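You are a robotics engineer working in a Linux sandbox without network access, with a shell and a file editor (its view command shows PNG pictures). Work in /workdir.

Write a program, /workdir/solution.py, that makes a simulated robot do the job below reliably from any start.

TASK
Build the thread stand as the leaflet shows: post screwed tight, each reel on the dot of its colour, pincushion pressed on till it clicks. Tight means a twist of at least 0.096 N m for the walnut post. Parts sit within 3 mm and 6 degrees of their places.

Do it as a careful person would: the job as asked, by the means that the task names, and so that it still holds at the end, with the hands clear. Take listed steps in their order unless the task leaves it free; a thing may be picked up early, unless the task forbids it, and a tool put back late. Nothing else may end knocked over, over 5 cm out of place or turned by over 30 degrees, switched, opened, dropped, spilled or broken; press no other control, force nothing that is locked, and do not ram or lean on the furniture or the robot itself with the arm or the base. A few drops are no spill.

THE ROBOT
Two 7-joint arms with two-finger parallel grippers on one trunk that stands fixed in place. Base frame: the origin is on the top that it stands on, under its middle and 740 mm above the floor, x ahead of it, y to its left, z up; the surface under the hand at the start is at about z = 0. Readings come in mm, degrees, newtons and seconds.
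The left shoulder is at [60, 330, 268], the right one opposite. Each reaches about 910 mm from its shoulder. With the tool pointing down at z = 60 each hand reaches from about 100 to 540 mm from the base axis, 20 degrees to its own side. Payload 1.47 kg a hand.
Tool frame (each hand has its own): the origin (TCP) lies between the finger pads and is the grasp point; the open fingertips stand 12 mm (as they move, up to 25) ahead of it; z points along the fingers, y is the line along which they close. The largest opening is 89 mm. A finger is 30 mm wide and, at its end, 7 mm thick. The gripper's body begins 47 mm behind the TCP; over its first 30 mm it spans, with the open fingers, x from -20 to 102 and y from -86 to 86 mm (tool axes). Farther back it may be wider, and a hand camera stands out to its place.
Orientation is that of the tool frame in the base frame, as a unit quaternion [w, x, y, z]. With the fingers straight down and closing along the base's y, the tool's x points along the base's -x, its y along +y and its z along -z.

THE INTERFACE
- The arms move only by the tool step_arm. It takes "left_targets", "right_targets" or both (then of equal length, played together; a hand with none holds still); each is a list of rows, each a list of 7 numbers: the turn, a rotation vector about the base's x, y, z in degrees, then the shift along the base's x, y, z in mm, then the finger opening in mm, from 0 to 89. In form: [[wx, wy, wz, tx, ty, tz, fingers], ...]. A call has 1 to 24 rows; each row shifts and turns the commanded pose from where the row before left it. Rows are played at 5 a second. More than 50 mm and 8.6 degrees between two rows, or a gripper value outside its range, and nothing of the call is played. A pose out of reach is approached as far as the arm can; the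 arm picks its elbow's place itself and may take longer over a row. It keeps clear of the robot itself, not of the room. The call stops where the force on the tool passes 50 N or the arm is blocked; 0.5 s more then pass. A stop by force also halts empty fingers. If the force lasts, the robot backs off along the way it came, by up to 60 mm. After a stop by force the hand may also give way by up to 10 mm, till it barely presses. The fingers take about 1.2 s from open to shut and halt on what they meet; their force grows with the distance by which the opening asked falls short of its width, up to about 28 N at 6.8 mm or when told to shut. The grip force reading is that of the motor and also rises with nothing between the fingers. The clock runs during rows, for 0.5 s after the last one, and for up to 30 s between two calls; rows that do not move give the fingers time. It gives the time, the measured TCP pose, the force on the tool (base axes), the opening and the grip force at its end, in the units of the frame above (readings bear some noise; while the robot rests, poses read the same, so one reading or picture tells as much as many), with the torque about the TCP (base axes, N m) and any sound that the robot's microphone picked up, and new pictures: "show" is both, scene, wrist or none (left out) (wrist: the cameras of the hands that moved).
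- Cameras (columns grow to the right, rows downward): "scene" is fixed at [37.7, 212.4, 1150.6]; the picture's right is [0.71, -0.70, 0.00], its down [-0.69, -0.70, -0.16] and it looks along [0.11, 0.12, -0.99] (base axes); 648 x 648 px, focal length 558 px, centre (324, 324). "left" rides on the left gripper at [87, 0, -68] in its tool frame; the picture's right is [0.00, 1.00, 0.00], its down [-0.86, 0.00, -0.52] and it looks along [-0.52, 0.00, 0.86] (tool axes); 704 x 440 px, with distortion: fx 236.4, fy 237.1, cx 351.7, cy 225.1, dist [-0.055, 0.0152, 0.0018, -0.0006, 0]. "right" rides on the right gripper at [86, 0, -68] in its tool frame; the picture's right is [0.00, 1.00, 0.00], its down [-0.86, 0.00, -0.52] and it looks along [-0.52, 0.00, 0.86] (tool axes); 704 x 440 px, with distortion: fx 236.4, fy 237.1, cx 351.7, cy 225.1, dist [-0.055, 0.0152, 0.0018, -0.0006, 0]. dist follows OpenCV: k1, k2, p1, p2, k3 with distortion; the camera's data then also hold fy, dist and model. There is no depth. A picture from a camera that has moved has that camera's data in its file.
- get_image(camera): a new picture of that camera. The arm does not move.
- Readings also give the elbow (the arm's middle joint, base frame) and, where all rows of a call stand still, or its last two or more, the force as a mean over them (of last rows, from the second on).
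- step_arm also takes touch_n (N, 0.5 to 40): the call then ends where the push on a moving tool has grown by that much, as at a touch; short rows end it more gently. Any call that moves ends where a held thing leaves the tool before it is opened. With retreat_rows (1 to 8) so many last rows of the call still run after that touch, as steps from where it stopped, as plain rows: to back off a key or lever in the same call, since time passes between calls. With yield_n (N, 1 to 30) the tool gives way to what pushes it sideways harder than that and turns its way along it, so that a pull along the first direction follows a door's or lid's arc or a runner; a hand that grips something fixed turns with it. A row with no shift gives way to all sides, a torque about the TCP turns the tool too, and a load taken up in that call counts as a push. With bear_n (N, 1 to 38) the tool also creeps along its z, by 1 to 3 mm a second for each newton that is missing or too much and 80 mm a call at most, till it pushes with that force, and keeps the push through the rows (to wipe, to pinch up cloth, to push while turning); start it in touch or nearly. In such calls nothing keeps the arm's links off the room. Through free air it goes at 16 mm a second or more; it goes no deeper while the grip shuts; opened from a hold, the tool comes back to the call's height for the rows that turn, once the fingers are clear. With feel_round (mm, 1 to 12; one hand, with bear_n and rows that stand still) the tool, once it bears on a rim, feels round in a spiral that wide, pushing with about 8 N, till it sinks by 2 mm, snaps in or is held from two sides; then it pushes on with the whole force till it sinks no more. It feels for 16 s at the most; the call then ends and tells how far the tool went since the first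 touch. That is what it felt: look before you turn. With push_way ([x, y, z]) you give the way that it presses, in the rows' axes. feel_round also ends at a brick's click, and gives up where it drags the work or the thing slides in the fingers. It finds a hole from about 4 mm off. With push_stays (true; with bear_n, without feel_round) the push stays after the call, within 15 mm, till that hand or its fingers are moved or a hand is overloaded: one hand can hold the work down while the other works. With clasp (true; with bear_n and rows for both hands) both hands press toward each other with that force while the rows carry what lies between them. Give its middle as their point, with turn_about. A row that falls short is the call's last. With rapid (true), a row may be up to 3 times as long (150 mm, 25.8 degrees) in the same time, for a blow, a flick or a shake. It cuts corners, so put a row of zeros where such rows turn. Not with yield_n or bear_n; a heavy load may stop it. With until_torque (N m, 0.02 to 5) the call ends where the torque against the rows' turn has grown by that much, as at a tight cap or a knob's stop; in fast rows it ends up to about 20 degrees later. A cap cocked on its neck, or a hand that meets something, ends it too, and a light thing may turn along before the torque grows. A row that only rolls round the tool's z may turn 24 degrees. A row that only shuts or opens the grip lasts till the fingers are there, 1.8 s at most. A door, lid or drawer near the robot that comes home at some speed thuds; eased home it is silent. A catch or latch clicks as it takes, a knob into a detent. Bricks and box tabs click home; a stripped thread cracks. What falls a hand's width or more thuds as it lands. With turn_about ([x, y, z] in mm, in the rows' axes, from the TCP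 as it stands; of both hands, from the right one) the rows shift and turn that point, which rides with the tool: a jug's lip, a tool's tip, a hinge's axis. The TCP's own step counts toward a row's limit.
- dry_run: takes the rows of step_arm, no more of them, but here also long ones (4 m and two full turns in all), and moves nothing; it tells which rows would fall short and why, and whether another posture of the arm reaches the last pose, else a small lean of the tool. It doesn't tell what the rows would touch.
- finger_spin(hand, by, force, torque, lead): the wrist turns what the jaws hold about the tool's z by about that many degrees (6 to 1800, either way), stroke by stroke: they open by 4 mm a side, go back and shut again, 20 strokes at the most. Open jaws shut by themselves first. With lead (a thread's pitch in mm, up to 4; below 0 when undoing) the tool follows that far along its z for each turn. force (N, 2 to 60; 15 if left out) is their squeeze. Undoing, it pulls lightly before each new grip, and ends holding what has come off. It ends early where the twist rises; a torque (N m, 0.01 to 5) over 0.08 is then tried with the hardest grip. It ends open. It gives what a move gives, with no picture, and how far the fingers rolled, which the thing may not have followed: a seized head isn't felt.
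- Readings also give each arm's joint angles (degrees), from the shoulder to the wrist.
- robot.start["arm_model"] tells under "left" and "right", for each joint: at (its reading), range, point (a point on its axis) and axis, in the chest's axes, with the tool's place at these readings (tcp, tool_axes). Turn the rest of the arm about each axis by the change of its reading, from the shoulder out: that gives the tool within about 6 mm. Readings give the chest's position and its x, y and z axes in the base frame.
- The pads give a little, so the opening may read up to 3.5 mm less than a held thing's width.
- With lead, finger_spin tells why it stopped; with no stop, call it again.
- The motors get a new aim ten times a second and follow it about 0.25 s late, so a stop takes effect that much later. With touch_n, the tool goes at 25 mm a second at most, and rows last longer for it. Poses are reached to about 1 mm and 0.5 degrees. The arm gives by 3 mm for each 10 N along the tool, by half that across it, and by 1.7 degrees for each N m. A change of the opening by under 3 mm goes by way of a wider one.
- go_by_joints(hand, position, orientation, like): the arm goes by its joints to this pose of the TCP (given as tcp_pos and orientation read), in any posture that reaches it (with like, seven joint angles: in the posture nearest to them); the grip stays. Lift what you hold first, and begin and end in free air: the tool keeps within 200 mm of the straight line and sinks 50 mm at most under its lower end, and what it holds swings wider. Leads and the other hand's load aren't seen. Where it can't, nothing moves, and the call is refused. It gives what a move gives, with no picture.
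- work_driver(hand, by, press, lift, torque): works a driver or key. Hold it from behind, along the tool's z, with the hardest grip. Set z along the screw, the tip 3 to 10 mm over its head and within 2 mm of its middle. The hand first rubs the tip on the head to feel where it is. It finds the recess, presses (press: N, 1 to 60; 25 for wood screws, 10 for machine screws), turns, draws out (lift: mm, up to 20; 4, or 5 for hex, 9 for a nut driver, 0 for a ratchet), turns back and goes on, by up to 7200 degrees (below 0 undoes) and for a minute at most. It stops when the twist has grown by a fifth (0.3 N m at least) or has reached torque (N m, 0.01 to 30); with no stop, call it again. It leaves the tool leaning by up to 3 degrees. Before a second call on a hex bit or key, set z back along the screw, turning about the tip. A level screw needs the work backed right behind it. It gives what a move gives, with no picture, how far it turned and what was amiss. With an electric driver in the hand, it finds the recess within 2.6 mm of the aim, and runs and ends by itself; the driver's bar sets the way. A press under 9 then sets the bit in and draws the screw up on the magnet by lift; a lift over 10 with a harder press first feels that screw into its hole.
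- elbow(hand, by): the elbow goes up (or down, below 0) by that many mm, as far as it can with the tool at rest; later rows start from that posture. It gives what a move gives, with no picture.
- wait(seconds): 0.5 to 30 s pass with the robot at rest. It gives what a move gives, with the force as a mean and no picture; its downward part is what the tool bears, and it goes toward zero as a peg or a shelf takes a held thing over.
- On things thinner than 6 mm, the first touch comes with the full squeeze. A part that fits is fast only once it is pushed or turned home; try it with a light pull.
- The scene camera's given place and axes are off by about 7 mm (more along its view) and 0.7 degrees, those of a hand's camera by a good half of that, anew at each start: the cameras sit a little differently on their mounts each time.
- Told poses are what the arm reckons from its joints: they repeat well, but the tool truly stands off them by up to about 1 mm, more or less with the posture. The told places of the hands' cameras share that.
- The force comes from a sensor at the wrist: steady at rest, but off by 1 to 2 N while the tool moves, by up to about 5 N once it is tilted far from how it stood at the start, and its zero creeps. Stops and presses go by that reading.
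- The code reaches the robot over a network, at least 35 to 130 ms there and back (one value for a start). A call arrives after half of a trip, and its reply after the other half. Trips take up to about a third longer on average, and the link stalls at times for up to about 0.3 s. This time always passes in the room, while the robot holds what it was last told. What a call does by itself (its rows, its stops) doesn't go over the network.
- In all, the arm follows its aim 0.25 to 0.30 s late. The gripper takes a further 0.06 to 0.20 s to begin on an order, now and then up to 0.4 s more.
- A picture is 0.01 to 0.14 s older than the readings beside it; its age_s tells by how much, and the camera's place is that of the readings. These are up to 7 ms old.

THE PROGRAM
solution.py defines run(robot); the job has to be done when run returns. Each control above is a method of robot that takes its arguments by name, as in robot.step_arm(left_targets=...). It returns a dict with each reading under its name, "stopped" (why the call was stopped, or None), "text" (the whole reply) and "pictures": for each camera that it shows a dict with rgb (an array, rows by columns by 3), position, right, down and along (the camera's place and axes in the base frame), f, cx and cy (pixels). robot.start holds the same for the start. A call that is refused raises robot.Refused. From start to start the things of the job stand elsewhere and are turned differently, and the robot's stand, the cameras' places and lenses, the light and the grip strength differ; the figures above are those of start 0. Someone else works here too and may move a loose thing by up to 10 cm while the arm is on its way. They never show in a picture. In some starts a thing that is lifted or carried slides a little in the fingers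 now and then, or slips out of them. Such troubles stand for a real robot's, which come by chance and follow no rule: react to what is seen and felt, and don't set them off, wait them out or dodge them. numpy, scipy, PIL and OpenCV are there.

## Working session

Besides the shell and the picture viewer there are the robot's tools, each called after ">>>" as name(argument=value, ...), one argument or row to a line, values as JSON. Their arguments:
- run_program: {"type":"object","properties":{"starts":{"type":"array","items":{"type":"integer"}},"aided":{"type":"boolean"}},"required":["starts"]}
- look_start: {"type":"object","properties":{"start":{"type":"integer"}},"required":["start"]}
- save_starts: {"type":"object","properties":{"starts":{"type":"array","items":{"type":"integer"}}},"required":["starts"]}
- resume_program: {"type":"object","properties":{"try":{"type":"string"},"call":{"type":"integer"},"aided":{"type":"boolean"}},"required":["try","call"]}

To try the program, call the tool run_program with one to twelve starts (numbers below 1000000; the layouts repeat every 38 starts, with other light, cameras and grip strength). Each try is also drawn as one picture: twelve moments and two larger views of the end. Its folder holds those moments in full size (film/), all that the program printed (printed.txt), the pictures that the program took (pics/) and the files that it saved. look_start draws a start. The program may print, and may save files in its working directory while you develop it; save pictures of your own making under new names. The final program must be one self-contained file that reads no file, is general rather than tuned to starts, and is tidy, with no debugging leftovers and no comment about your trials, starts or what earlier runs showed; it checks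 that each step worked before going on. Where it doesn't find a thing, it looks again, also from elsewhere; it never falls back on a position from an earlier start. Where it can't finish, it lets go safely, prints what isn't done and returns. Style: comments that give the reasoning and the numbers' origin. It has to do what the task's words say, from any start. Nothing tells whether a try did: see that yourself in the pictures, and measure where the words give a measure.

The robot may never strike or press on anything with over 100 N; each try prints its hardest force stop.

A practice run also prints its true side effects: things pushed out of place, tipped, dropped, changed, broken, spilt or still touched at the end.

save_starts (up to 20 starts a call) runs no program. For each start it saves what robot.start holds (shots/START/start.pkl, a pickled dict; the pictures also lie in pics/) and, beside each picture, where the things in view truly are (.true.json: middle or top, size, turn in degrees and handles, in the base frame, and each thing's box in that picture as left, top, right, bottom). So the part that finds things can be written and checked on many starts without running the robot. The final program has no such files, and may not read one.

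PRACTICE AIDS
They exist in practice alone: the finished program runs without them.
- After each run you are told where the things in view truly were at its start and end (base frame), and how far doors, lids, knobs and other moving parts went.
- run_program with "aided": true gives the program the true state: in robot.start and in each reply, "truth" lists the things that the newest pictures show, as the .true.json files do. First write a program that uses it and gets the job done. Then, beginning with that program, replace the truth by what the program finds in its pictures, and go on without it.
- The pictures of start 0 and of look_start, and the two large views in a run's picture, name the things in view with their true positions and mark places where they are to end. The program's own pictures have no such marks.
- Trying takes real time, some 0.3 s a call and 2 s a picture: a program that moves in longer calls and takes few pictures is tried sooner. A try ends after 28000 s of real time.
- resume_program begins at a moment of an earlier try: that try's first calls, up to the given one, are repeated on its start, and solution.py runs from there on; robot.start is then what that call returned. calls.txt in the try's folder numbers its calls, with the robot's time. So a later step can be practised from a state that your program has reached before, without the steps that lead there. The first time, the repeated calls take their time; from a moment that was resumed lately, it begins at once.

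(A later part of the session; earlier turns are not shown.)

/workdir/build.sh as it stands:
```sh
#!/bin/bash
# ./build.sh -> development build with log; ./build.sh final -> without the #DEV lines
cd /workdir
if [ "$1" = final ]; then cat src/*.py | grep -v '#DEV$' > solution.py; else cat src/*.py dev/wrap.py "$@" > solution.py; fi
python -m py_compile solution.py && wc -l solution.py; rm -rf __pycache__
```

```bash
cd /workdir; cat src/h_job.py
```

```text
# ---------------------------------------------------------------- the job

ATTEMPTS = 20
EASY = 2.6          # a transfer that costs more is better split in two, by way of the table
TIGHT = 0.15        # N m: the task asks for 0.096, and the wrist's reading is good to about 0.02
PITCH = 1.25        # mm, of the stud's M8 thread
PEG_ROOM = 150.0    # how far a peg must be from an arm's axis for a hand to get at it
MOST_DRAG = 42.0    # nothing is to end 50 mm out of place


class Builder(Lookout):
    """Takes the steps of the leaflet."""

    def go(self, arm, goal):
        """Travels to the pose, if need be from the plain posture."""
        if not self.travel(arm, goal):
            self.rise(arm, arm.bearing(goal.p))
            if not self.travel(arm, goal):
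                self.snags.append(goal)
                raise Setback(f"the {arm.side} arm finds no way")

    def creep(self, arm, goal, errand):
        """Goes the last stretch slowly, and no farther than to a light touch."""
        if not arm.line(goal, step=5, touch_n=5):
            note("touch", arm.pose.p - goal.p, arm.force, arm.stopped)  #DEV
            self.snags.append(goal)
            raise Setback(f"the hand was stopped on its way to the {errand}")

    def tester(self, arm):
        """A test for poses that asks the robot itself, but not twice about nearly the same pose."""
        verdicts = []

        def reached(tool, approach=hover):
            for other, verdict in verdicts:
                if np.abs(other.R - tool.R).max() < (0.02 if verdict else 0.15) and np.abs(other.p - tool.p).max() < 8:
                    return verdict
            if len(verdicts) < 50:
                verdicts.append((tool, self.reaches(arm, tool, approach(tool))))
                note("reach", verdicts[-1][1], desc(arm, tool))  #DEV
                return verdicts[-1][1]
            return False
        return reached

    def first_reached(self, arm, choices, approach=hover):
        reached = self.tester(arm)
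        return next((tool for _, tool in choices if reached(tool, approach)), None)

    def over_pin(self, part):
        """The approach to a mounting: from so high that the part clears the stand, wherever that may now be."""
        top = max(other.pose.p[2] + other.shape.height for other in self.parts if other.fitted)
        return lambda put: put.raised(max(top + 20 - part.seat.p[2], part.pin + 35 + part.form.slack))

    def handiest(self, offers, point):
        """The arm and the pose, out of each arm's ranked choices, that is best and within reach."""
        for arm, choices in sorted([offer for offer in offers if offer[1]],
                                   key=lambda offer: offer[1][0][0] + self.parked(offer[0])):
            self.use(arm, point)
            tool = self.first_reached(arm, choices)
            if tool:
                return arm, tool
        raise Setback("neither hand gets at the stand")

    def choose(self, part):
        """The arm and the pick for a part, and whether it can go straight to its seat from there."""
        @functools.cache
        def transfers(arm, direct):
            if direct:
                return self.transfers(arm, part, lambda grasp: self.mountings(arm, part, grasp))
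            spots = self.spots(part)
            return self.transfers(arm, part, lambda grasp: self.settings(arm, part, grasp, spots))

        # The costs are gone through in bands, so that one arm's poor ways don't come before the other's fair ones.
        limits = (0, EASY, 2 * EASY, 3 * EASY, np.inf)
        bands = [(True, least, most) for least, most in zip(limits, limits[1:])]
        bands.insert(len(bands) if part.staged else 1, (False, 0, np.inf))
        for direct, least, most in bands:
            offers = [(arm, [one for one in transfers(arm, direct) if least <= one[0] < most]) for arm in self.arms]
            for arm, options in sorted([offer for offer in offers if offer[1]],
                                       key=lambda offer: offer[1][0][0] + 0.4 * self.parked(offer[0])):
                self.use(arm, part.middle)
                arm.opening = part.opening
                reached, approach = self.tester(arm), self.over_pin(part) if direct else hover
                pick = next((pick for _, pick, put in options if reached(put, approach) and reached(pick)), None)
                note("plan", part.name, arm.side, direct, part.room, options[0][0], pick and desc(arm, pick))  #DEV
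                if pick:
                    return arm, pick, direct
        return None

    def plan(self, part):
        for part.room in (FINGER_ROOM, *CORNERED_ROOMS):
            choice = self.choose(part)
            if choice:
                return choice
        # It may not lie as it seemed from afar.
        self.mistakes.append((part.kind, part.middle))
        part.lose(part.middle)
        raise Setback(f"neither hand can take the {part.name}")

    def grip(self, arm, part):
        arm.set_fingers(0)
        width = arm.width
        note("grip", part.name, width, arm.force)  #DEV
        if not max(3, part.form.width - 7) < width < part.form.width + (part.room - 2 if part.cornered else 5):
            arm.set_fingers(part.opening)
            raise Setback(f"the fingers closed to {width:.0f} mm on the {part.name}")

    def regrasp(self, arm, part, planned):
        """The free pick that is most like the planned one, now that the part has been seen better."""
        things = self.things(part)
        changes = [(np.linalg.norm(tool.p - planned.p) + np.linalg.norm(rotvec(tool.R @ planned.R.T)), tool)
                   for _, tool in part.grasps()]
        for change, tool in sorted(changes, key=lambda one: one[0]):
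            if change < 15 and self.hindrance(arm, tool, part.opening, things) < np.inf:
                return tool
        raise Setback(f"the {part.name} does not lie as it seemed")

    def take(self, arm, part, pick):
        """Looks at the part from afar and from close above, grips it and lifts it."""
        self.go(arm, hover(pick))
        views = []
        for last in (False, True):
            before = part.middle
            views.append(self.look(arm))
            self.examine(views, part)
            if not last:
                self.mind_neighbours(views[0], part)
            pick = self.regrasp(arm, part, pick.shifted(part.middle - before))
            if last:
                self.creep(arm, pick, part.name)
            elif not arm.line(self.clear_of(pick, part), step=20):
                self.snags.append(pick)
                raise Setback(f"the hand was stopped above the {part.name}")
        self.grip(arm, part)
        grasp = part.held_by(arm.pose)
        part.handled = True
        # The pads bring the part to the middle between them.
        pinched = grasp.outward(grasp.inward((fingertip(arm.width) - 8) * UP)[2] * UP)
        arm.load, arm.grasp = part, grasp.shifted([0, -pinched[1], 0])
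        # No part weighs 1 N, so a pull of several means that it is fast or caught.
        if not arm.line(pick.raised(10), step=5, touch_n=7) and arm.width > 3:
            note("pull", arm.pose.p - pick.p, arm.force, arm.stopped)  #DEV
            part.fast = True
            arm.line(pick, step=5, touch_n=7)
            self.let_go(arm)
            raise Setback(f"the {part.name} does not come up")
        if arm.width < 3 or not arm.line(pick.raised(40), step=10):
            raise Setback(f"the {part.name} did not come up with the hand")

    @staticmethod
    def clear_of(tool, part):
        """The pose raised till the open fingertips are well above the part."""
        top = part.pose.outward(part.shape.skin)[:, 2].max()
        return tool.raised(max(0, top + 8 - tool.outward(fingertip(part.opening) * UP)[2]))

    def let_go(self, arm):
        part = arm.load
        part.pose = arm.pose.carrying(arm.grasp)
        arm.load = None
        arm.set_fingers(part.opening)
        self.back_off(arm, part)

    def back_off(self, arm, part):
        """Goes straight up till the fingers are clear of the part, and on to where it is in full view."""
        clear, aloof = self.clear_of(arm.told, part), hover(arm.told)
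        arm.play(between(arm.told, clear, 12) + between(clear, aloof.raised(max(0, clear.p[2] - aloof.p[2])), 25))

    def set_down(self, arm):
        """Stands the held part on a free spot of the table."""
        part = arm.load
        part.pose = arm.pose.carrying(arm.grasp)
        put = self.first_reached(arm, self.settings(arm, part, arm.grasp, self.spots(part)))
        if put is None:
            self.rise(arm)
            raise Setback(f"there is no place to set the {part.name} down")
        note("set down", part.name, desc(arm, put), put.p)  #DEV
        self.go(arm, put.raised(30 + part.form.slack))
        seen = self.measure_grasp(self.look(arm))
        held = put.carrying(arm.grasp)
        if seen and part.form.steady / 2 < angle_between(held.axis, UP) < 30:
            upright = put.turned(swing(held.axis, UP), held.p)
            put = upright if self.hindrance(arm, upright, part.opening, self.things(part)) < np.inf else put
        put = put.raised(max(-part.shape.bottom(put.carrying(arm.grasp)), -hand_bottom(put, part.opening)))
        if seen:
            arm.line(put.raised(12), step=10)
        # So light a touch may be feigned as the arm sets off, so one that comes too early is tried again.
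        for _ in range(3):
            arm.line(put.raised(-5), step=1.5, touch_n=2.5)
            note("set", arm.pose.p - put.p, arm.force, arm.stopped[:60])  #DEV
            if arm.width < 3:
                raise Setback(f"the {part.name} slipped out before it stood")
            if arm.pose.p[2] < put.p[2] + 4:
                break
        if "blocked" in arm.stopped:
            self.snags.append(put)
            raise Setback(f"the arm is blocked before the {part.name} stands")
        self.let_go(arm)
        axes = swing(part.pose.axis, UP) @ part.pose.R if part.lean < 30 else part.pose.R
        part.pose, part.staged = part.shape.resting(part.middle, 0, axes), True

    def mount(self, arm):
        """Carries the held part over its pin, sees how both stand, and puts it on."""
        part = arm.load
        approach = self.over_pin(part)
        for _ in range(3):
            put = self.first_reached(arm, self.mountings(arm, part, arm.grasp), approach)
            if put is None:
                raise Setback(f"the {part.name} is not held so that it can be put on")
            note("mount", part.name, desc(arm, put))  #DEV
            self.go(arm, approach(put))
            early = put.carrying(arm.grasp).p[2] - part.seat.p[2]
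            put = put.raised(-early)
            for height in (part.pin + 10, part.pin + 3):
                put = self.aim(arm, put)
                if put is None or self.hindrance(arm, put.raised(early), part.opening, self.things(part)) == np.inf:
                    break
                arm.told = arm.pose
                arm.line(put.raised(max(arm.pose.p[2] - put.p[2], height)), step=10)
                self.creep(arm, put.raised(height), part.base.name)
            else:
                return self.slide_on(arm, put, early)
        raise Setback(f"the {part.name} does not keep its place in the fingers")

    def aim(self, arm, put):
        """Sees the part and its pin in one picture, in which the camera's errors nearly cancel, and
        gives the mounting nearest to the planned one; None if things have changed too much for that."""
        part, view = arm.load, self.look(arm)
        if not self.measure_grasp(view):
            raise Setback(f"the {part.name} is not seen in the hand")
        self.measure_stand([view], part)
        _, new = min(part.mountings(arm.grasp), key=lambda one: one[0] + np.abs(one[1].R - put.R).max(),
                     default=(0, None))
        return new if new and spread(new.p, put.p) < 15 else None

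    def slide_on(self, arm, put, early):
        """Lowers the part on its pin, feeling for the hole if it meets the pin's top, and lets go."""
        part = arm.load
        arm.told, arm.clicked = arm.pose, False
        note("aim", arm.pose.p - put.p, rotvec(arm.pose.R @ put.R.T))  #DEV

        def sinks_to(height, force=4):
            level = put.raised(arm.told.p[2] - put.p[2])
            arm.play([level] + between(level, put.raised(early if early > 1 else -3), 2), touch_n=force)
            note("slide", part.name, arm.pose.p - put.p, arm.force, arm.width, arm.stopped[:40])  #DEV
            return arm.pose.p[2] - put.p[2] < max(height, early + 2) or arm.width < 3 or arm.clicked

        # A first stop may be a mere graze. Once a part is well on its pin, it finds its own way
        # down, better than when it is held.
        if not any(sinks_to(max(part.pin - 12, 3), force) for force in (4, 7)):
            arm.play([arm.told] * 3, bear_n=8, feel_round=4, push_way=[0, 0, -1])
            note("feel", arm.pose.p - put.p, arm.force, tail(arm))  #DEV
            arm.told = arm.pose
            put = put.shifted((arm.pose.p - put.p) * [1, 1, 0])
            if not sinks_to(part.pin - 3):
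                raise Setback(f"the {part.name} does not find its pin")
        if part is self.cushion and arm.width > 3:
            self.press(arm)
        part.fast = arm.clicked
        self.let_go(arm)
        self.check_seat([self.look(arm)], part)

    def press(self, arm):
        """Presses no harder than it takes, since the arm also pushes sideways as it gives. Between
        pushes the fingers open, so that a pincushion that is cocked can right itself."""
        for force in (10, 16, 24, 32):
            if arm.clicked:
                return
            if force > 10:
                arm.set_fingers(self.cushion.opening)
                arm.set_fingers(0)
            arm.play([arm.told] * 8, bear_n=force, push_way=[0, 0, -1])
            arm.told = arm.pose
            note("press", force, arm.pose.p, arm.force, tail(arm))  #DEV

    def screw_post(self):
        """Takes the post's head from straight above and spins it till the twist is reached."""
        post, things = self.post, self.things(self.post)
        height = (post.form.pinch + fingertip(post.form.width) - post.form.depth) * UP
        point = post.seat.outward(height)

        def choices(arm):
            """The fingers sweep round as they spin, and the wrist needs room to roll both ways."""
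            def cost(azimuth):
                rolled = [tool_pose(point, azimuth + roll) for roll in (-60, 0, 60)]
                return sum(self.hindrance(arm, tool, post.opening, things) for tool in rolled)

            ahead = arm.bearing(point)
            return sorted([(abs(aside) / 90 + cost(ahead + aside), tool_pose(point, ahead + aside))
                           for aside in range(-90, 91, 30)], key=lambda choice: choice[0])

        arm, grip = self.handiest([(arm, choices(arm)) for arm in self.arms], point)
        arm.opening = post.opening
        self.go(arm, grip.raised(60))
        self.check_seat([self.look(arm)], post)
        grip = Pose(post.seat.outward(height), grip.R)
        arm.told = arm.pose
        arm.line(grip.raised(60))
        self.creep(arm, grip, "post")
        for _ in range(3):
            arm.call("finger_spin", by=900, force=20, torque=TIGHT, lead=PITCH)
            note("spin", arm.pose.p - grip.p, tail(arm))  #DEV
            tight = "torque asked" in arm.stopped
            if tight:
                break
        arm.set_fingers(post.opening)
        self.back_off(arm, post)
        if not tight:
            # It has not taken the thread, and is to be put on anew.
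            post.pose = post.seat.raised(5)
            raise Setback("the post does not get tight")
        post.place, post.pin = BOSS_TOP * UP, STUD_TOP - BOSS_TOP
        self.check_seat([self.look(arm)], post)

    def make_room(self):
        """No hand gets at a peg that is close by an arm's column. The foot is then drawn away by its stud."""
        foot = self.foot

        def room(shift):
            return min(arm.radius(foot.pose.outward(peg) + shift) for arm in self.arms for peg in PEGS.values())

        def crowding(shift):
            return max(0, FOOT.radius + 8 - others.query((foot.pose.p + shift)[:2])[0])

        if room(0) > PEG_ROOM - 15:
            return
        others = cKDTree(np.vstack([self.things(foot), self.clutter])[:, :2])
        shifts = [self.foot_found - foot.pose.p + length * heading(angle)
                  for angle in range(0, 360, 10) for length in (0, MOST_DRAG - 10, MOST_DRAG)]
        shift = max(shifts, key=lambda shift: room(shift) - 9 * crowding(shift))
        pegs = FOOT.skin[(FOOT.skin[:, 2] > BOSS_TOP) & (np.hypot(*FOOT.skin[:, :2].T) > PEG_CIRCLE / 2)]
        things = np.vstack([self.things(foot), foot.pose.outward(pegs)])
        offers = [(arm, self.ranked(arm, foot, foot.grasps(), things)) for arm in self.arms]
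        arm, pick = self.handiest(offers, foot.pose.p)
        note("drag", arm.side, desc(arm, pick), shift, room(shift))  #DEV
        arm.opening, before = foot.opening, foot.pose
        self.go(arm, pick.raised(70))
        self.measure_stand([self.look(arm)], self.post)
        pick = pick.shifted(foot.pose.p - before.p)
        arm.line(pick.raised(70))
        self.creep(arm, pick, "stud")
        self.grip(arm, foot)
        # Under the drag the arm lags by some millimetres, which a second pull makes up.
        any(arm.line(pick.shifted(shift), step=3) for _ in range(2))
        note("dragged", arm.pose.p - pick.p, arm.force, arm.stopped)  #DEV
        foot.pose = foot.pose.shifted((arm.pose.p - pick.p) * [1, 1, 0])
        arm.set_fingers(foot.opening)
        arm.line(arm.told.raised(70), step=12)
        self.measure_stand([self.look(arm)], self.post)
        if spread(foot.pose.p, before.p + shift) > 10:
            raise Setback("the foot did not come along")

    def add(self, part):
        """One step of the leaflet. A part that no hand can take straight to its seat goes by way of the table."""
        self.find(part)
        for _ in range(4):
            if part.seated:
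                break
            arm, pick, direct = self.plan(part)
            self.take(arm, part, pick)
            if direct:
                self.mount(arm)
            else:
                self.set_down(arm)
        if not part.seated:
            raise Setback(f"the {part.name} is not in its seat yet")
        if part is self.post:
            self.screw_post()
        part.pose = Pose(part.seat.p, swing(part.pose.axis, UP) @ part.pose.R)
        part.fitted = True

    def recover(self):
        """After a setback the hands go up, and a part that is still in the fingers is set down."""
        for arm in self.arms:
            if arm.load:
                # Fingers from which a part has slipped need a moment to shut.
                arm.play([arm.told] * 4)
                if arm.width < 3:
                    arm.load.lose(arm.lately)
                    arm.load = None
            if not self.parked(arm):
                arm.line(arm.told.raised(np.clip(200 - arm.told.p[2], 0, 70)), step=10)
            if arm.load:
                self.set_down(arm)

    def insist(self, step, *arguments):
        """Tries a step till it works."""
        for attempt in range(ATTEMPTS):
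            try:
                if attempt:
                    self.recover()
                return step(*arguments)
            except Setback as setback:
                print(f"{setback}; trying again")
                note("SETBACK", setback)  #DEV
        raise Impasse(f"a step failed {ATTEMPTS} times")

    def build(self):
        offsets = itertools.cycle(SURVEY_OFFSETS)
        self.insist(lambda: self.get_bearings(next(offsets) - SURVEY_OFFSETS[0]))
        self.insist(self.make_room)
        for part in self.parts[1:]:
            self.insist(self.add, part)

    def leave(self):
        """Empties the hands without letting anything fall, and takes them clear."""
        for arm in self.arms:
            with contextlib.suppress(Setback):
                if arm.load:
                    self.recover()
            with contextlib.suppress(Setback):
                if arm.load:
                    arm.line(arm.told.raised(-arm.told.p[2]), step=4, touch_n=3)
                    self.let_go(arm)
                self.park(arm)


def run(robot):
    builder = Builder(robot)
    try:
        builder.build()
    except Impasse as impasse:
        print(f"Giving up: {impasse}.")
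        note("IMPASSE", impasse)  #DEV
    builder.leave()
    undone = [part.name for part in builder.parts if not part.fitted]
    print(f"Not put on: {', '.join(undone)}." if undone else "The thread stand is built.")
```

```bash
cd /workdir/dev; (time timeout 500 python fake.py 25 2>&1 | tail -40) 2>&1 | cut -c1-200
```

```text
25 363 []
drag left r595 roll77 t0 [39.5 14.4 0.0] 152.69
plan post right True 16.00 0.73 r309 roll72 t-10
mount post r200 roll-28 t-10
plan green reel left True 16.00 0.78 r229 roll41 t-10
mount green reel r637 roll41 t-10
plan blue reel right True 16.00 1.29 r533 roll132 t-18
mount blue reel r249 roll18 t-18
plan red reel left True 16.00 0.65 r516 roll-102 t-10
mount red reel r549 roll-115 t-10
plan yellow reel left True 16.00 1.35 r415 roll63 t0
mount yellow reel r616 roll77 t0
plan tier right True 16.00 1.62 r159 roll-8 t-28
mount tier r201 roll-71 t-28
plan thimble right True 16.00 1.67 r459 roll-79 t0
mount thimble r182 roll53 t0
plan thimble right True 16.00 1.93 r580 roll-127 t-10
mount thimble r223 roll32 t-10
plan pincushion right True 16.00 0.29 r396 roll93 t0
mount pincushion r198 roll-28 t0

real	0m28.069s
user	0m28.027s
sys	0m0.186s
```

```bash
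cd /workdir; cat src/e_bench.py
```

```text
# ---------------------------------------------------------------- the bench and the ways over it

# width: between the pads. holds: the stretches of the axis that the pads may take, the best first.
# pinch: the height aimed at, which the fingertips pass by `depth`. ledge: what the fingers must stay above.
# lying: the axis' lean when it has fallen over. steady: a lean from which it surely falls upright,
# two thirds of the angle at which its middle would pass the edge of its base.
# wobble: how many degrees it may lean towards a pad, as they only touch it on a narrow rim.
# slack: how far it can slip down and still be caught; the post is, by its spigot.
Kind = namedtuple("Kind", "shape width holds pinch depth ledge lying steady wobble slack", defaults=(0.1, 0))
KINDS = {"foot": Kind(FOOT, 7, [(23, 33)], 29, 5, BOSS_TOP, None, 0),
         "post": Kind(POST, 23, [(60, 75), (22, 50), (0, 16)], 73.5, 12, 0, 90, 9, wobble=2.5, slack=40),
         "reel": Kind(REEL, 32, [(4, 42)], 32, 12, 0, 90, 24),
         "tier": Kind(TIER, 24, [(8, 25)], 18, 8, TIER_TOP, None, 18),
         "thimble": Kind(THIMBLE, 17, [(4, 19)], 13, 8, 0, 98, 28),
         "pincushion": Kind(CUSHION, 44, [(22, 36)], 29, 11, 0, 70, 14)}
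BOARD_TOP = 8.0
THREAD_START = 27.0     # the post's underside when it rests on the stud, four turns short of the boss
HIGH = 330.0            # the leaflet, the tallest thing on the table, stands 265 mm high
FINGER_ROOM = 16.0      # how much wider than a part the fingers stand when they come and go
CORNERED_ROOMS = (9, 17, 24, 31)    # the same, where a part has rolled against something and is taken anyhow
# The camera meets the table at a tilt of -30 degrees, the wrist at 66.
TILTS = (0, -10, 10, -18, 18, -28, 28, 40, 50, 60)
MID_TILT = 20
# An idle arm is swung out to its own side, with the hump of its shoulder away from the middle,
# and stretched so far that its upper arm does not lean back over the table. Till the clutter is
# charted, it stays near straight ahead, where the hump keeps behind and between the columns.
PARK_ANGLES, FIRST_PARK_ANGLE, PARK_RADIUS = {"left": 125, "right": 90}, 15, 500
INWARD = 75     # how far a raised arm can swing to the other side; the mast stands at 100 degrees
# Let go this far above its seat, a reel still has 19 mm of its peg to guide it down, and the hand
# stays above the post.
EARLY = 30.0


class Part:
    """A part, and its place in the stand: at `place` in the frame of `base`, on a pin that stands `pin` higher."""

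    def __init__(self, kind, base=None, place=None, pin=None, colour=None):
        self.kind, self.base, self.place, self.pin, self.colour = kind, base, place, pin, colour
        self.name = f"{colour} {kind}" if colour else kind
        self.form = KINDS[kind]
        self.shape = self.form.shape
        self.pose = None        # None while it is not known where it is
        self.last_seen = None   # where to begin looking for it then
        self.doubted = False    # whether it has only been glimpsed there
        self.surveys = 0        # how often the whole table has been searched for it
        self.room = FINGER_ROOM
        self.handled = False    # once it has been lifted, it may have fallen anywhere
        self.staged = False     # whether it has been put on a handy spot
        self.tint = np.zeros(4)     # how strongly a reel has shown each of the threads' colours
        self.fast = False       # whether it was heard to click, or has withstood a pull
        self.fitted = base is None

    @property
    def middle(self):
        return self.shape.middle(self.pose)

    @property
    def lean(self):
        return angle_between(self.pose.axis, UP)

    @property
    def opening(self):
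        return self.form.width + self.room

    @property
    def cornered(self):
        return self.room != FINGER_ROOM

    @property
    def seat(self):
        base = self.base.pose if self.base.fitted else self.base.seat
        return Pose(base.outward(self.place), base.R)

    @property
    def seated(self):
        """The task allows 3 mm and 6 degrees. Nothing can sink below its seat but the post, along its
        thread. The pincushion's lobes blur its place and hide its lean, but its click vouches for both."""
        off = self.middle - self.shape.middle(self.seat)
        if self.kind == "pincushion":
            return self.fast and np.linalg.norm(off) < 7
        spin = wrap(bearing(self.pose.R[:, 0]) - bearing(self.seat.R[:, 0]), 180) if self.kind == "tier" else 0
        return np.hypot(*off[:2]) < 3 and -9 < off[2] < 4 and max(self.lean, abs(spin)) < 5

    def lose(self, near):
        self.pose, self.last_seen, self.fitted, self.staged = None, near, False, False

    def girth(self, grasp, width):
        """How thick it is between the pads when it is held so."""
        core = self.shape.skin[np.hypot(*self.shape.skin[:, :2].T) < self.form.width / 2 + 2]
        x, y, z = grasp.outward(core).T
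        return 2 * np.abs(y[(np.abs(x) < 16) & (z < fingertip(width) + 1) & (z > fingertip(width) - 40)]).max(initial=0)

    def grasps(self):
        """Tool poses that hold the part, each with a cost. The fingers close square to its axis,
        unless it is cornered."""
        form, pose = self.form, self.pose
        if self.lean < 25 or self.kind == "tier":
            # However the tier leans, its disc only lets the fingers at the hub from along its axis.
            frames = [(swing(UP, pose.axis) @ tool_axes(azimuth, tilt), abs(tilt) / 25)
                      for azimuth in range(0, 360, 15) for tilt in (TILTS if self.lean < 25 else [0])]
            pinches = [(0, form.pinch, form.holds[0]), (0.3, form.pinch + 4, form.holds[0])]
        else:
            any_way = self.lean > 165 or self.cornered
            azimuths = range(0, 360, 15) if any_way else bearing(pose.axis) + np.array([0, 180])
            frames = [(tool_axes(azimuth, tilt), 0) for azimuth in azimuths for tilt in TILTS]
            pinches = [(0.3 * rank + 1.5 * (hold != form.holds[0]), np.mean(hold) + offset, hold)
                       for hold in form.holds for rank, offset in enumerate((0, 3, -3, 6))]
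        tip = fingertip(form.width)
        floor = max(self.shape.bottom(pose), 0) + form.ledge + 2.5
        for (axes, cost), (more, pinch, hold) in itertools.product(frames, pinches):
            tool = Pose(pose.outward(pinch * UP) + (form.depth - tip) * axes[:, 2], axes)
            tool = tool.raised(max(0, floor - tool.p[2] - tip * axes[2, 2] + 15 * abs(axes[2, 0])))
            x, _, z = tool.inward(pose.outward(np.arange(*hold)[:, None] * UP)).T
            covered = np.sum((np.abs(x) < 14) & (z < tip - 1) & (z > tip - 32))
            if self.cornered and self.girth(tool.inverse().carrying(pose), form.width) > self.opening - 6:
                continue
            if covered >= 4 and hand_bottom(tool, form.width) > floor - form.ledge - 1:
                yield cost + more + 4 / covered, tool

    def held_by(self, tool):
        """Its pose in the tool's frame. A reel's ends are alike, so the handier one counts as its top."""
        grasp = tool.inverse().carrying(self.pose)
        if self.kind == "reel" and grasp.axis @ tool_axes(0, MID_TILT)[2] < 0:
            return grasp.turned(turn(180 * grasp.R[:, 0]), self.shape.middle(grasp))
        return grasp

    def mountings(self, grasp):
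        """Tool poses that have the part, held so, in its seat or above it on its pin, each with a cost."""
        seat, tilt = self.seat, np.degrees(np.arctan2(grasp.axis[0], -grasp.axis[2]))
        # At a steep tilt the camera sees a part end on: the tier then hides the stand, and the post its own lean.
        if abs(grasp.axis[1]) > 0.2 or not -32 < tilt < (15 if self.kind in ("tier", "post") else 65):
            return []
        if self.kind == "tier":
            return [(0, seat.turned(turn(spin * UP), seat.p).carrying(grasp.inverse())) for spin in (0, 180)]
        frames = [tool_axes(azimuth, round(tilt)) for azimuth in range(0, 360, 10)]
        frames = [swing(axes @ grasp.axis, UP) @ axes for axes in frames]
        seated = [(0, Pose(seat.p - axes @ grasp.p, axes)) for axes in frames]
        return seated + [(1.2, tool.raised(EARLY)) for _, tool in seated if self.kind == "reel"]

    def settings(self, grasp, spot):
        """Tool poses that stand the part, held so, on the table, each with a cost. A part that is
        upside down is laid on its side, since the hand can't turn it farther at one go; so is one
        that is held askew."""
        upright = MID_TILT + wrap(np.degrees(np.arctan2(grasp.axis[0], -grasp.axis[2])) - MID_TILT)
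        tilt = round(np.clip(upright, min(TILTS), max(TILTS))) if abs(grasp.axis[1]) < 0.2 else 0
        lean = angle_between(tool_axes(0, tilt) @ grasp.axis, UP)
        if lean < self.form.steady + 1:
            cost = 3 * (lean / self.form.steady) ** 2
        elif self.lean > 125 and abs(lean - self.form.lying) < 25:
            cost = abs(lean - self.form.lying) / 10
        else:
            cost = 12
        ends = [self.shape.resting(spot, 0, tool_axes(azimuth, tilt) @ grasp.R) for azimuth in range(0, 360, 20)]
        tools = [end.carrying(grasp.inverse()) for end in ends]
        # Where the fingers would meet the table first, the part has to fall the rest of the way.
        fall = max(0, 1.5 - min(hand_bottom(tools[0], opening) for opening in (self.form.width, self.opening)))
        return [(cost + fall / 2, tool.raised(fall)) for tool in tools]


def box_gap(boxes, points):
    """The least distance between any of the boxes and any of the points."""
    lowest, highest = boxes[:, 0].min(axis=0), boxes[:, 1].max(axis=0)
    points = points[((points > lowest - 40) & (points < highest + 40)).all(axis=1), None]
    outside = np.maximum(boxes[:, 0] - points, points - boxes[:, 1]).clip(0)
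    return float(np.sqrt((outside ** 2).sum(axis=2).min(initial=40 ** 2)))


def arm_gap(arm, tool, boxes, points):
    """How near the hand, the wrist and the forearm (about 45 mm in radius) come to the points."""
    wrist, elbow, _ = arm.posture(tool)
    gap = box_gap(boxes, tool.inward(points))
    if wrist[2] > points[:, 2].max(initial=0) + 90:
        return gap
    return min(gap, cdist(wrist + np.linspace(0, 0.6, 4)[:, None] * (elbow - wrist), points).min(initial=99) - 45)


def bulk(arm):
    """The hand and its load, as boxes in the tool's frame."""
    boxes = hand_boxes(round(arm.opening))
    if not arm.load:
        return boxes
    skin = arm.grasp.outward(arm.load.shape.skin)
    return np.vstack([boxes, [[skin.min(axis=0), skin.max(axis=0)]]])


def hover(tool):
    """Where the hand stops on its way to a pose, to look: the fingers are then out of the line of sight."""
    return tool.shifted(40 * UP - 60 * tool.axis)


class Bench:
    """What is known to stand on the table, and how the arms can move among it."""

    def __init__(self, robot):
        self.robot = robot
        self.arms = [Arm(robot, side) for side in ("left", "right")]
        self.foot = foot = Part("foot")
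        self.post = Part("post", foot, THREAD_START * UP, STUD_TOP - THREAD_START)
        shoulder = BOSS_TOP + SHOULDER
        self.tier = tier = Part("tier", foot, shoulder * UP, SPIGOT_TOP - SHOULDER)
        self.cushion = Part("pincushion", tier, TIER.height * UP, SPIGOT_TOP - SHOULDER - TIER.height)
        reels = [Part("reel", foot, peg + FOOT_TOP * UP, PEG_TOP - FOOT_TOP, colour) for colour, peg in PEGS.items()]
        thimbles = [Part("thimble", tier, stub + TIER_TOP * UP, STUB_TOP - TIER_TOP) for stub in STUBS]
        self.parts = [foot, self.post, *reels, tier, *thimbles, self.cushion]   # in the leaflet's order
        self.top = self.bare = self.boards = self.clutter = np.zeros((0, 3))
        self.pillars = np.vstack([pillar.skin(14) for pillar in self.arms[0].pillars])
        self.snags = []     # poses on the way to which the hand met something that was not seen
        self.swings = dict.fromkeys(self.arms, FIRST_PARK_ANGLE)    # how far out each arm may swing

    def standing(self, without=None):
        """The parts that are known to be on the table or on the stand."""
        skip = [without] + [arm.load for arm in self.arms]
        return [part for part in self.parts if part.pose and part not in skip]

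    def things(self, without=None):
        return np.vstack([part.pose.outward(part.shape.skin) for part in self.standing(without)] + [self.boards])

    def hindrance(self, arm, tool, opening, things, wanted=12.0):
        """A cost for a pose: 0 when the arm is at ease and `wanted` mm clear of everything, infinite
        when it would touch something. Clutter is only roughly known, so it never rules a pose out."""
        cost = max(arm.strain(tool), arm.strain(hover(tool)))
        # With the elbow adrift, the wrist may hang on any side of the hand.
        wrist_height = tool.p[2] - WRIST_BEHIND * tool.axis[2] - WRIST_ASIDE * np.hypot(*tool.axis[:2])
        if cost == np.inf or hand_bottom(tool, opening) < 1 or wrist_height < 56:
            return np.inf
        boxes = hand_boxes(opening)
        near, own = arm_gap(arm, tool, boxes, things), box_gap(boxes, tool.inward(self.pillars))
        if min(near, own) < 1.5:
            return np.inf
        # A pose with nothing to spare would be ruled out by the least correction on the spot.
        cost += 2 * (min(near, own) < 2.5 or cost > 0.97)
        cost += 3 * sum(min(spread(snag.p, tool.p), spread(snag.p, hover(tool).p)) < 25
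                        and abs(snag.R[:, 1] @ tool.R[:, 1]) > 0.9 for snag in self.snags)
        return (cost + 3 * max(0, 1 - near / wanted) ** 2 + 3 * max(0, 1 - own / 30)
                + 6 * max(0, 1 - arm_gap(arm, tool, boxes, self.clutter) / 40))

    def ranked(self, arm, part, choices, things):
        """The (cost, tool pose) choices that are free of obstacles, best first."""
        costed = [(cost + self.hindrance(arm, tool, part.opening, things), tool) for cost, tool in choices]
        return sorted([choice for choice in costed if choice[0] < np.inf], key=lambda choice: choice[0])

    def mountings(self, arm, part, grasp):
        return self.ranked(arm, part, part.mountings(grasp), self.things(part))

    def spots(self, part):
        """Places on the bare table, ahead of the columns and well away from everything, from which an
        arm that can mount the part takes it with ease; the nearer ones first."""
        grasp = tool_pose((part.form.pinch + 12) * UP, 0).inverse()
        spins = range(0, 180, 30) if part.kind == "tier" else [0]
        grasps = [Pose(grasp.p, turn(spin * UP) @ grasp.R) for spin in spins]
        costs = [min([cost for grasp in grasps for cost, _ in self.mountings(arm, part, grasp)], default=np.inf)
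                 for arm in self.arms]
        builders = [arm for arm, cost in zip(self.arms, costs) if cost <= min(costs) + 1]
        grid = table_grid(20).reshape(-1, 3)
        radii = np.array([np.linalg.norm((grid - arm.shoulder)[:, :2], axis=1) for arm in builders])
        grid = grid[((radii > 270) & (radii < 570)).any(axis=0) & (grid[:, 0] > 130)]
        bare, reach = cKDTree(self.bare), part.shape.radius + 25
        for angle in range(0, 360, 45):
            grid = grid[bare.query(grid + reach * heading(angle))[0] < 4]
        others = np.vstack([self.things(part), self.pillars, self.clutter])
        room = cKDTree(others[:, :2]).query(grid[:, :2])[0] - part.shape.radius
        # A part that topples must not roll off the table.
        rim = cv2.convexHull(self.top[:, :2].astype(np.float32))
        room = np.minimum(room, [cv2.pointPolygonTest(rim, at[:2], True) - 70 for at in grid])
        order = np.argsort(np.linalg.norm(grid - part.middle, axis=1) + 6 * (75 - room).clip(0))
        return scattered(grid[order][room[order] > 25], 75)[:20]

    def settings(self, arm, part, grasp, spots):
        """Poses that set the held part down on one of the first spots that this arm can serve."""
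        def sequel(tool):
            """A part that is left lying must lie so that the hand can stand it up next."""
            end = tool.carrying(grasp)
            if angle_between(end.axis, UP) < 40:
                return 0
            pick = tool_pose([*part.shape.middle(end)[:2], 32], round(bearing(end.axis)), -18)
            return min(self.hindrance(arm, pick, part.opening, things), 9)

        things, found = self.things(part), []
        for spot in spots:
            choices = part.settings(grasp, spot)
            ranked = self.ranked(arm, part, [(cost + sequel(tool), tool) for cost, tool in choices], things)
            found += [(cost + spread(spot, part.middle) / 400, tool) for cost, tool in ranked[:2]]
            if sum(cost < min(choice[0] for choice in choices) + 2 for cost, _ in found) >= 6:
                break
        return sorted(found, key=lambda choice: choice[0])

    def transfers(self, arm, part, puts_for):
        """(cost, pick, put) for the ways in which this arm can take the part and put it somewhere,
        best first. puts_for(grasp) gives the ranked puts; grasps that differ only by a turn about the
        part's axis share them."""
        known, found = {}, []
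        for cost, pick in self.ranked(arm, part, part.grasps(), self.things(part)):
            if len(found) > 200 and cost > min(option[0] for option in found) + 2 or len(known) > 60:
                break
            grasp = part.held_by(pick)
            key = tuple(np.r_[grasp.p, 30 * (grasp.R.ravel() if part.kind == "tier" else grasp.axis)].round())
            if key not in known:
                known[key] = puts_for(grasp)
            found += [(cost + more, pick, put) for more, put in known[key]]
        return sorted(found, key=lambda option: option[0])

    def routes(self, arm, start, goal):
        """An empty hand stays high and a loaded one low, so that a part that slips out has not far to
        fall; but either may need the other way to get past the idle arm."""
        slack = arm.load.form.slack if arm.load else 0
        low, high = min(start.p[2] + slack, goal.p[2]), max(start.p[2], goal.p[2])
        for least in [high] if high - low < 30 else [low, high] if arm.load else [high, low]:
            yield self.route(arm, start, goal, least, slack)

    def route(self, arm, start, goal, least, slack):
        """Up, round and down again, at the least height at which hand and load pass over everything."""
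        things, boxes = np.vstack([self.things(), self.clutter]), bulk(arm)
        wanted = max(5, min(25, *(arm_gap(arm, pose, boxes, things) - 2 for pose in (start, goal))))

        def height(pose):
            for z in np.arange(least, max(least, HIGH + 60) + 1, 25)[::-1]:
                sunk = pose.raised(z - slack - pose.p[2])
                if arm_gap(arm, sunk, boxes, things) < wanted or lowest_corner(sunk, boxes) < 15:
                    return min(z + 25, max(least, HIGH + 60))
            return least

        stages = [start] + arm.arc(start, goal)
        heights = ndimage.maximum_filter1d([height(pose) for pose in stages], 3)
        heights[[0, -1]] = np.maximum(heights[[0, -1]], [start.p[2], goal.p[2]])
        # One climb and one descent, each by 40 mm a stage at most.
        steps = np.arange(len(stages))
        heights = (heights - 40 * np.abs(steps - steps[:, None])).max(axis=1)
        heights = np.minimum(np.maximum.accumulate(heights), np.maximum.accumulate(heights[::-1])[::-1])
        return through([start] + [pose.raised(z - pose.p[2]) for pose, z in zip(stages, heights)] + [goal]) or [goal]

    def reaches(self, arm, tool, stop):
        """Whether the robot, which knows its own body best, can come down to this pose from the stop above it."""
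        return any(arm.manages(way + between(stop, tool)) for way in self.routes(arm, arm.told, stop))

    def travel(self, arm, goal):
        """Goes to the pose if the robot finds a way free, and tells whether it did. Where there may
        be clutter it goes slowly, and no farther than to a touch."""
        way = next(filter(arm.manages, self.routes(arm, arm.told, goal)), None)
        if way is None:
            return False
        for wary, poses in itertools.groupby(way, lambda pose: arm_gap(arm, pose, bulk(arm), self.clutter) < 10):
            poses = list(poses)
            arm.trail += poses
            note("wary", len(poses)) if wary else None  #DEV
            if not arm.play(poses, **({"touch_n": 10} if wary else {})):
                if "left the tool" not in arm.stopped:
                    self.snags.append(goal)
                raise Setback(f"the {arm.side} arm stopped on its way: {arm.stopped or 'it fell short'}")
        return True

    @staticmethod
    def ways_up(arm):
        """Ways to where the hand can swing freely: straight up and out, or first some way back as it came."""
        for back, lift in itertools.product(range(0, len(arm.trail) + 5, 5), (HIGH, 120, 60, 0)):
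            corners = [pose.raised(np.clip(HIGH - pose.p[2], 0, lift)) for pose in [arm.told] + arm.trail[::-1][:back]]
            here = arm.bearing(corners[-1].p)
            roll = np.clip(wrap(corners[-1].azimuth - here), -140, 140)
            ready = tool_pose(arm.around(np.clip(arm.radius(corners[-1].p), 330, 480), here, HIGH), here + roll)
            if arm.outward * here > -INWARD - 15:
                yield through([arm.told] + corners) + arm.arc(corners[-1], ready)

    def rise(self, arm, angle=None, radius=None):
        """Takes the hand up to where it can swing freely, then round to this bearing, and the arm
        into its plain posture."""
        def follow(way):
            if not arm.play(way) and arm.load:
                raise Setback(f"the {arm.side} arm stopped on its way up: {arm.stopped or 'it fell short'}")

        way = next(filter(arm.manages, self.ways_up(arm)), None)
        if way:
            follow(way)
        else:
            arm.line(arm.told.raised(max(HIGH - arm.told.p[2], 0)))
            here = arm.outward * max(arm.outward * arm.bearing(arm.told.p), -INWARD)
            if not any(arm.straighten(tool_pose(arm.around(400, here, z), here)) for z in (HIGH, HIGH + 100)):
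                raise Setback(f"the {arm.side} arm finds no way up")
        arm.trail = []
        if angle is not None:
            angle = arm.outward * max(arm.outward * angle, -INWARD)
            goal = tool_pose(arm.around(radius or arm.radius(arm.told.p), angle, HIGH), angle)
            if arm.drifted(8) and not arm.manages(arm.arc(arm.told, goal)):
                arm.straighten(arm.told)
            follow(arm.arc(arm.told, goal))
        if arm.drifted(8):
            arm.straighten(arm.told)

    def widen_swings(self):
        """The hump stands out by 130 mm to an arm's right, and is 50 mm in radius."""
        for arm in self.arms:
            for angle in range(FIRST_PARK_ANGLE, PARK_ANGLES[arm.side] + 1, 5):
                if cdist([arm.around(130, arm.outward * angle - 90, 240)], self.clutter).min(initial=99) < 65:
                    break
                self.swings[arm] = angle

    def parked(self, arm):
        return np.linalg.norm(arm.pose.p - arm.around(PARK_RADIUS, arm.outward * self.swings[arm], HIGH)) < 20

    def park(self, arm):
        if not self.parked(arm):
            self.rise(arm, arm.outward * self.swings[arm], PARK_RADIUS)

    def use(self, arm, point):
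        """Gets the other arm out of the way, and this one ready to work at the point."""
        for other in self.arms:
            if other is not arm:
                self.park(other)
        angle = arm.bearing(point)
        if arm.drifted(30) or abs(angle - arm.bearing(arm.told.p)) > 60:
            self.rise(arm, arm.outward * min(arm.outward * angle, self.swings[arm]))
```

```bash
cd /workdir; ./build.sh; cp solution.py /tmp/sol_024.py
```

```text
2160 solution.py
```

>>> run_program(
  starts=[271,291,268,277,284,298],
)

```text
start 271: the program ran to its end; ended at 820 s after 633 calls; force stops 0; side effects: none; picture: runs/024_start271/film.png
truly, at the start (base frame, mm): iron stand foot middle [195.0, -250.0, 33.0], turned -90.0 degrees; cotton reel middle [240.0, -119.0, 21.0], turned 57.0 degrees; cotton reel middle [54.0, 106.0, 21.0], turned 163.0 degrees; cotton reel middle [156.0, 109.0, 29.0], turned -15.0 degrees; cotton reel middle [273.0, -48.0, 21.0], turned 99.0 degrees; round tier middle [181.0, -420.0, 21.0], turned -90.0 degrees; steel thimble middle [235.0, 27.0, 11.0], turned 133.0 degrees; steel thimble middle [291.0, -110.0, 11.0], turned -9.0 degrees; walnut post middle [151.0, -625.0, 64.0], turned -90.0 degrees; pincushion middle [64.0, -652.0, 22.0], turned -164.0 degrees; thread stand leaflet middle [557.0, -214.0, 133.0], turned -89.0 degrees; spool board middle [155.0, 30.0, 4.0], turned -90.0 degrees; tier board middle [181.0, -505.0, 10.0], turned -90.0 degrees; lunch napkin middle [800.0, 10.0, 12.0], its own corners [[724.0, 87.0, 11.0], [723.0, 80.0, 12.0], [729.0, 82.0, 13.0], [730.0, 83.0, 14.0]], 27% lying open
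truly, at the end (base frame, mm): iron stand foot middle [234.0, -235.0, 33.0], turned -89.0 degrees; cotton reel middle [200.0, -202.0, 37.0], turned -133.0 degrees; cotton reel middle [200.0, -270.0, 37.0], turned -135.0 degrees; cotton reel middle [267.0, -269.0, 37.0], turned -35.0 degrees; cotton reel middle [267.0, -201.0, 37.0], turned 119.0 degrees; round tier middle [234.0, -235.0, 109.0], turned -89.0 degrees; steel thimble middle [233.0, -194.0, 114.0], turned 63.0 degrees; steel thimble middle [235.0, -276.0, 114.0], turned -133.0 degrees; walnut post middle [234.0, -235.0, 78.0], turned -84.0 degrees; pincushion middle [234.0, -235.0, 143.0], turned -164.0 degrees
The thread stand is built.

start 291: the program ran to its end; ended at 915 s after 719 calls; force stops 0; side effects: none; picture: runs/024_start291/film.png
truly, at the start (base frame, mm): iron stand foot middle [195.0, -250.0, 33.0], turned -90.0 degrees; cotton reel middle [230.0, 179.0, 21.0], turned 143.0 degrees; cotton reel middle [37.0, 205.0, 21.0], turned 153.0 degrees; cotton reel middle [300.0, -127.0, 21.0], turned 168.0 degrees; cotton reel middle [248.0, -40.0, 21.0], turned 80.0 degrees; round tier middle [181.0, -420.0, 21.0], turned -90.0 degrees; steel thimble middle [148.0, 120.0, 19.0], turned 71.0 degrees; walnut post middle [151.0, -625.0, 64.0], turned -90.0 degrees; pincushion middle [42.0, -726.0, 22.0], turned -55.0 degrees; thread stand leaflet middle [554.0, -224.0, 133.0], turned -90.0 degrees; gingham napkin middle [509.0, -647.0, 20.0], its own corners [[415.0, -595.0, 1.0], [452.0, -693.0, 1.0], [515.0, -772.0, 1.0], [627.0, -592.0, 2.0]], 23% lying open; tier board middle [181.0, -505.0, 10.0], turned -90.0 degrees; spool board middle [155.0, 30.0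, 4.0], turned -90.0 degrees
truly, at the end (base frame, mm): iron stand foot middle [235.0, -234.0, 33.0], turned -89.0 degrees; cotton reel middle [200.0, -201.0, 37.0], turned 28.0 degrees; cotton reel middle [201.0, -269.0, 37.0], turned 46.0 degrees; cotton reel middle [269.0, -268.0, 37.0], turned 147.0 degrees; cotton reel middle [268.0, -200.0, 37.0], turned 98.0 degrees; round tier middle [235.0, -234.0, 109.0], turned -89.0 degrees; steel thimble middle [235.0, -275.0, 114.0], turned 15.0 degrees; steel thimble middle [235.0, -193.0, 114.0], turned 41.0 degrees; walnut post middle [235.0, -234.0, 78.0], turned -83.0 degrees; pincushion middle [235.0, -234.0, 143.0], turned -55.0 degrees
there is no place to set the yellow reel down; trying again
the yellow reel is not held so that it can be put on; trying again
The thread stand is built.

start 268: the program ran to its end; ended at 942 s after 656 calls; force stops 0; side effects: none; picture: runs/024_start268/film.png
truly, at the start (base frame, mm): iron stand foot middle [500.0, -55.0, 33.0], turned 0.0 degrees; cotton reel middle [272.0, -27.0, 21.0], turned -91.0 degrees; cotton reel middle [130.0, -24.0, 15.0], turned -7.0 degrees; cotton reel middle [218.0, 11.0, 21.0], turned -2.0 degrees; cotton reel middle [495.0, -219.0, 21.0], turned 176.0 degrees; round tier middle [670.0, -69.0, 21.0], turned 0.0 degrees; steel thimble middle [4.0, -200.0, 11.0], turned 169.0 degrees; steel thimble middle [63.0, -201.0, 11.0], turned 58.0 degrees; walnut post middle [875.0, -99.0, 64.0], turned 0.0 degrees; pincushion middle [776.0, -16.0, 30.0], turned -88.0 degrees; thread stand leaflet middle [586.0, 305.0, 133.0], turned 3.0 degrees; tier board middle [755.0, -69.0, 10.0], turned 0.0 degrees
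truly, at the end (base frame, mm): iron stand foot middle [500.0, -55.0, 33.0], turned 0.0 degrees; cotton reel middle [467.0, -88.0, 37.0], turned 169.0 degrees; cotton reel middle [534.0, -89.0, 37.0], turned -145.0 degrees; cotton reel middle [534.0, -21.0, 37.0], turned 17.0 degrees; cotton reel middle [466.0, -22.0, 37.0], turned -74.0 degrees; round tier middle [501.0, -55.0, 109.0], turned -1.0 degrees; steel thimble middle [460.0, -55.0, 114.0], turned 15.0 degrees; steel thimble middle [541.0, -56.0, 114.0], turned 18.0 degrees; walnut post middle [500.0, -55.0, 78.0], turned -7.0 degrees; pincushion middle [500.0, -55.0, 143.0], turned -88.0 degrees
The thread stand is built.

start 277: the program ran to its end; ended at 826 s after 497 calls; force stops 0; side effects: none; picture: runs/024_start277/film.png
truly, at the start (base frame, mm): iron stand foot middle [208.0, 158.0, 33.0], turned -89.0 degrees; cotton reel middle [388.0, 548.0, 21.0], turned 121.0 degrees; cotton reel middle [125.0, 709.0, 21.0], turned -7.0 degrees; cotton reel middle [308.0, 474.0, 21.0], turned -154.0 degrees; cotton reel middle [333.0, 391.0, 21.0], turned 167.0 degrees; round tier middle [181.0, -20.0, 21.0], turned -90.0 degrees; steel thimble middle [203.0, 610.0, 9.0], turned -64.0 degrees; steel thimble middle [2.0, 558.0, 11.0], turned -55.0 degrees; walnut post middle [151.0, -225.0, 64.0], turned -90.0 degrees; pincushion middle [261.0, -138.0, 22.0], turned -171.0 degrees; thread stand leaflet middle [564.0, 137.0, 133.0], turned -92.0 degrees; gingham napkin middle [509.0, -247.0, 20.0], its own corners [[414.0, -195.0, 1.0], [452.0, -293.0, 1.0], [515.0, -372.0, 1.0], [627.0, -192.0, 2.0]], 23% lying open; tier board middle [181.0, -105.0, 10.0], turned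 -90.0 degrees; spool board middle [155.0, 430.0, 4.0], turned -90.0 degrees
truly, at the end (base frame, mm): iron stand foot middle [208.0, 159.0, 33.0], turned -89.0 degrees; cotton reel middle [174.0, 192.0, 37.0], turned -4.0 degrees; cotton reel middle [175.0, 124.0, 37.0], turned -138.0 degrees; cotton reel middle [243.0, 125.0, 37.0], turned 135.0 degrees; cotton reel middle [241.0, 193.0, 37.0], turned -174.0 degrees; round tier middle [208.0, 158.0, 109.0], turned -89.0 degrees; steel thimble middle [208.0, 199.0, 114.0], turned 5.0 degrees; steel thimble middle [209.0, 118.0, 114.0], turned -125.0 degrees; walnut post middle [208.0, 159.0, 78.0], turned -98.0 degrees; pincushion middle [208.0, 159.0, 143.0], turned -171.0 degrees
the red reel is not where it was seen; trying again
The thread stand is built.

start 284: the program ran to its end; ended at 793 s after 477 calls; force stops 0; side effects: none; picture: runs/024_start284/film.png
truly, at the start (base frame, mm): iron stand foot middle [245.0, 200.0, 33.0], turned -90.0 degrees; cotton reel middle [395.0, 445.0, 21.0], turned -120.0 degrees; cotton reel middle [352.0, 337.0, 21.0], turned 7.0 degrees; cotton reel middle [131.0, 227.0, 21.0], turned 125.0 degrees; cotton reel middle [136.0, 608.0, 15.0], turned -92.0 degrees; round tier middle [301.0, -195.0, 20.0], turned 1.0 degrees; steel thimble middle [275.0, 405.0, 11.0], turned 66.0 degrees; steel thimble middle [275.0, 562.0, 11.0], turned 158.0 degrees; walnut post middle [201.0, -175.0, 64.0], turned -90.0 degrees; pincushion middle [282.0, -85.0, 30.0], turned -21.0 degrees; tier board middle [231.0, -55.0, 10.0], turned -90.0 degrees; thread stand leaflet middle [606.0, 240.0, 133.0], turned -86.0 degrees; spool board middle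 [205.0, 480.0, 4.0], turned -90.0 degrees; gingham napkin middle [559.0, -197.0, 20.0], its own corners [[464.0, -145.0, 1.0], [502.0, -244.0, 1.0], [565.0, -322.0, 1.0], [677.0, -142.0, 2.0]], 23% lying open
truly, at the end (base frame, mm): 
the hand was stopped on its way to the foot; trying again
The thread stand is built.

start 298: the program ran to its end; ended at 899 s after 526 calls; force stops 0; side effects: none; picture: runs/024_start298/film.png
truly, at the start (base frame, mm): iron stand foot middle [194.0, 156.0, 33.0], turned -92.0 degrees; cotton reel middle [303.0, 393.0, 21.0], turned 111.0 degrees; cotton reel middle [40.0, 687.0, 21.0], turned -21.0 degrees; cotton reel middle [47.0, 515.0, 21.0], turned 168.0 degrees; cotton reel middle [223.0, 410.0, 21.0], turned 83.0 degrees; steel thimble middle [255.0, 355.0, 11.0], turned 18.0 degrees; steel thimble middle [103.0, 527.0, 9.0], turned 89.0 degrees; walnut post middle [151.0, -225.0, 64.0], turned -90.0 degrees; pincushion middle [275.0, -157.0, 22.0], turned 56.0 degrees; thread stand leaflet middle [559.0, 144.0, 133.0], turned -89.0 degrees; spool board middle [155.0, 430.0, 4.0], turned -90.0 degrees; gingham napkin middle [509.0, -247.0, 20.0], its own corners [[414.0, -195.0, 1.0], [452.0, -293.0, 1.0], [515.0, -372.0, 1.0], [627.0, -192.0, 2.0]], 23% lying open; tier board middle [181.0, -105.0, 10.0], turned -90.0 degrees
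truly, at the end (base frame, mm): iron stand foot middle [194.0, 156.0, 33.0], turned -92.0 degrees; cotton reel middle [160.0, 190.0, 37.0], turned -140.0 degrees; cotton reel middle [159.0, 123.0, 37.0], turned -139.0 degrees; cotton reel middle [226.0, 121.0, 37.0], turned -5.0 degrees; cotton reel middle [228.0, 188.0, 37.0], turned 100.0 degrees; round tier middle [194.0, 155.0, 109.0], turned -92.0 degrees; steel thimble middle [193.0, 114.0, 114.0], turned -67.0 degrees; steel thimble middle [195.0, 196.0, 114.0], turned 84.0 degrees; walnut post middle [194.0, 156.0, 78.0], turned -105.0 degrees; pincushion middle [194.0, 156.0, 143.0], turned 56.0 degrees
the green reel is not where it was seen; trying again
the right arm stopped on its way: stopped in row 8 (right hand): the held thing left the tool; the commanded pose is now the measured one; trying again
The thread stand is built.
```

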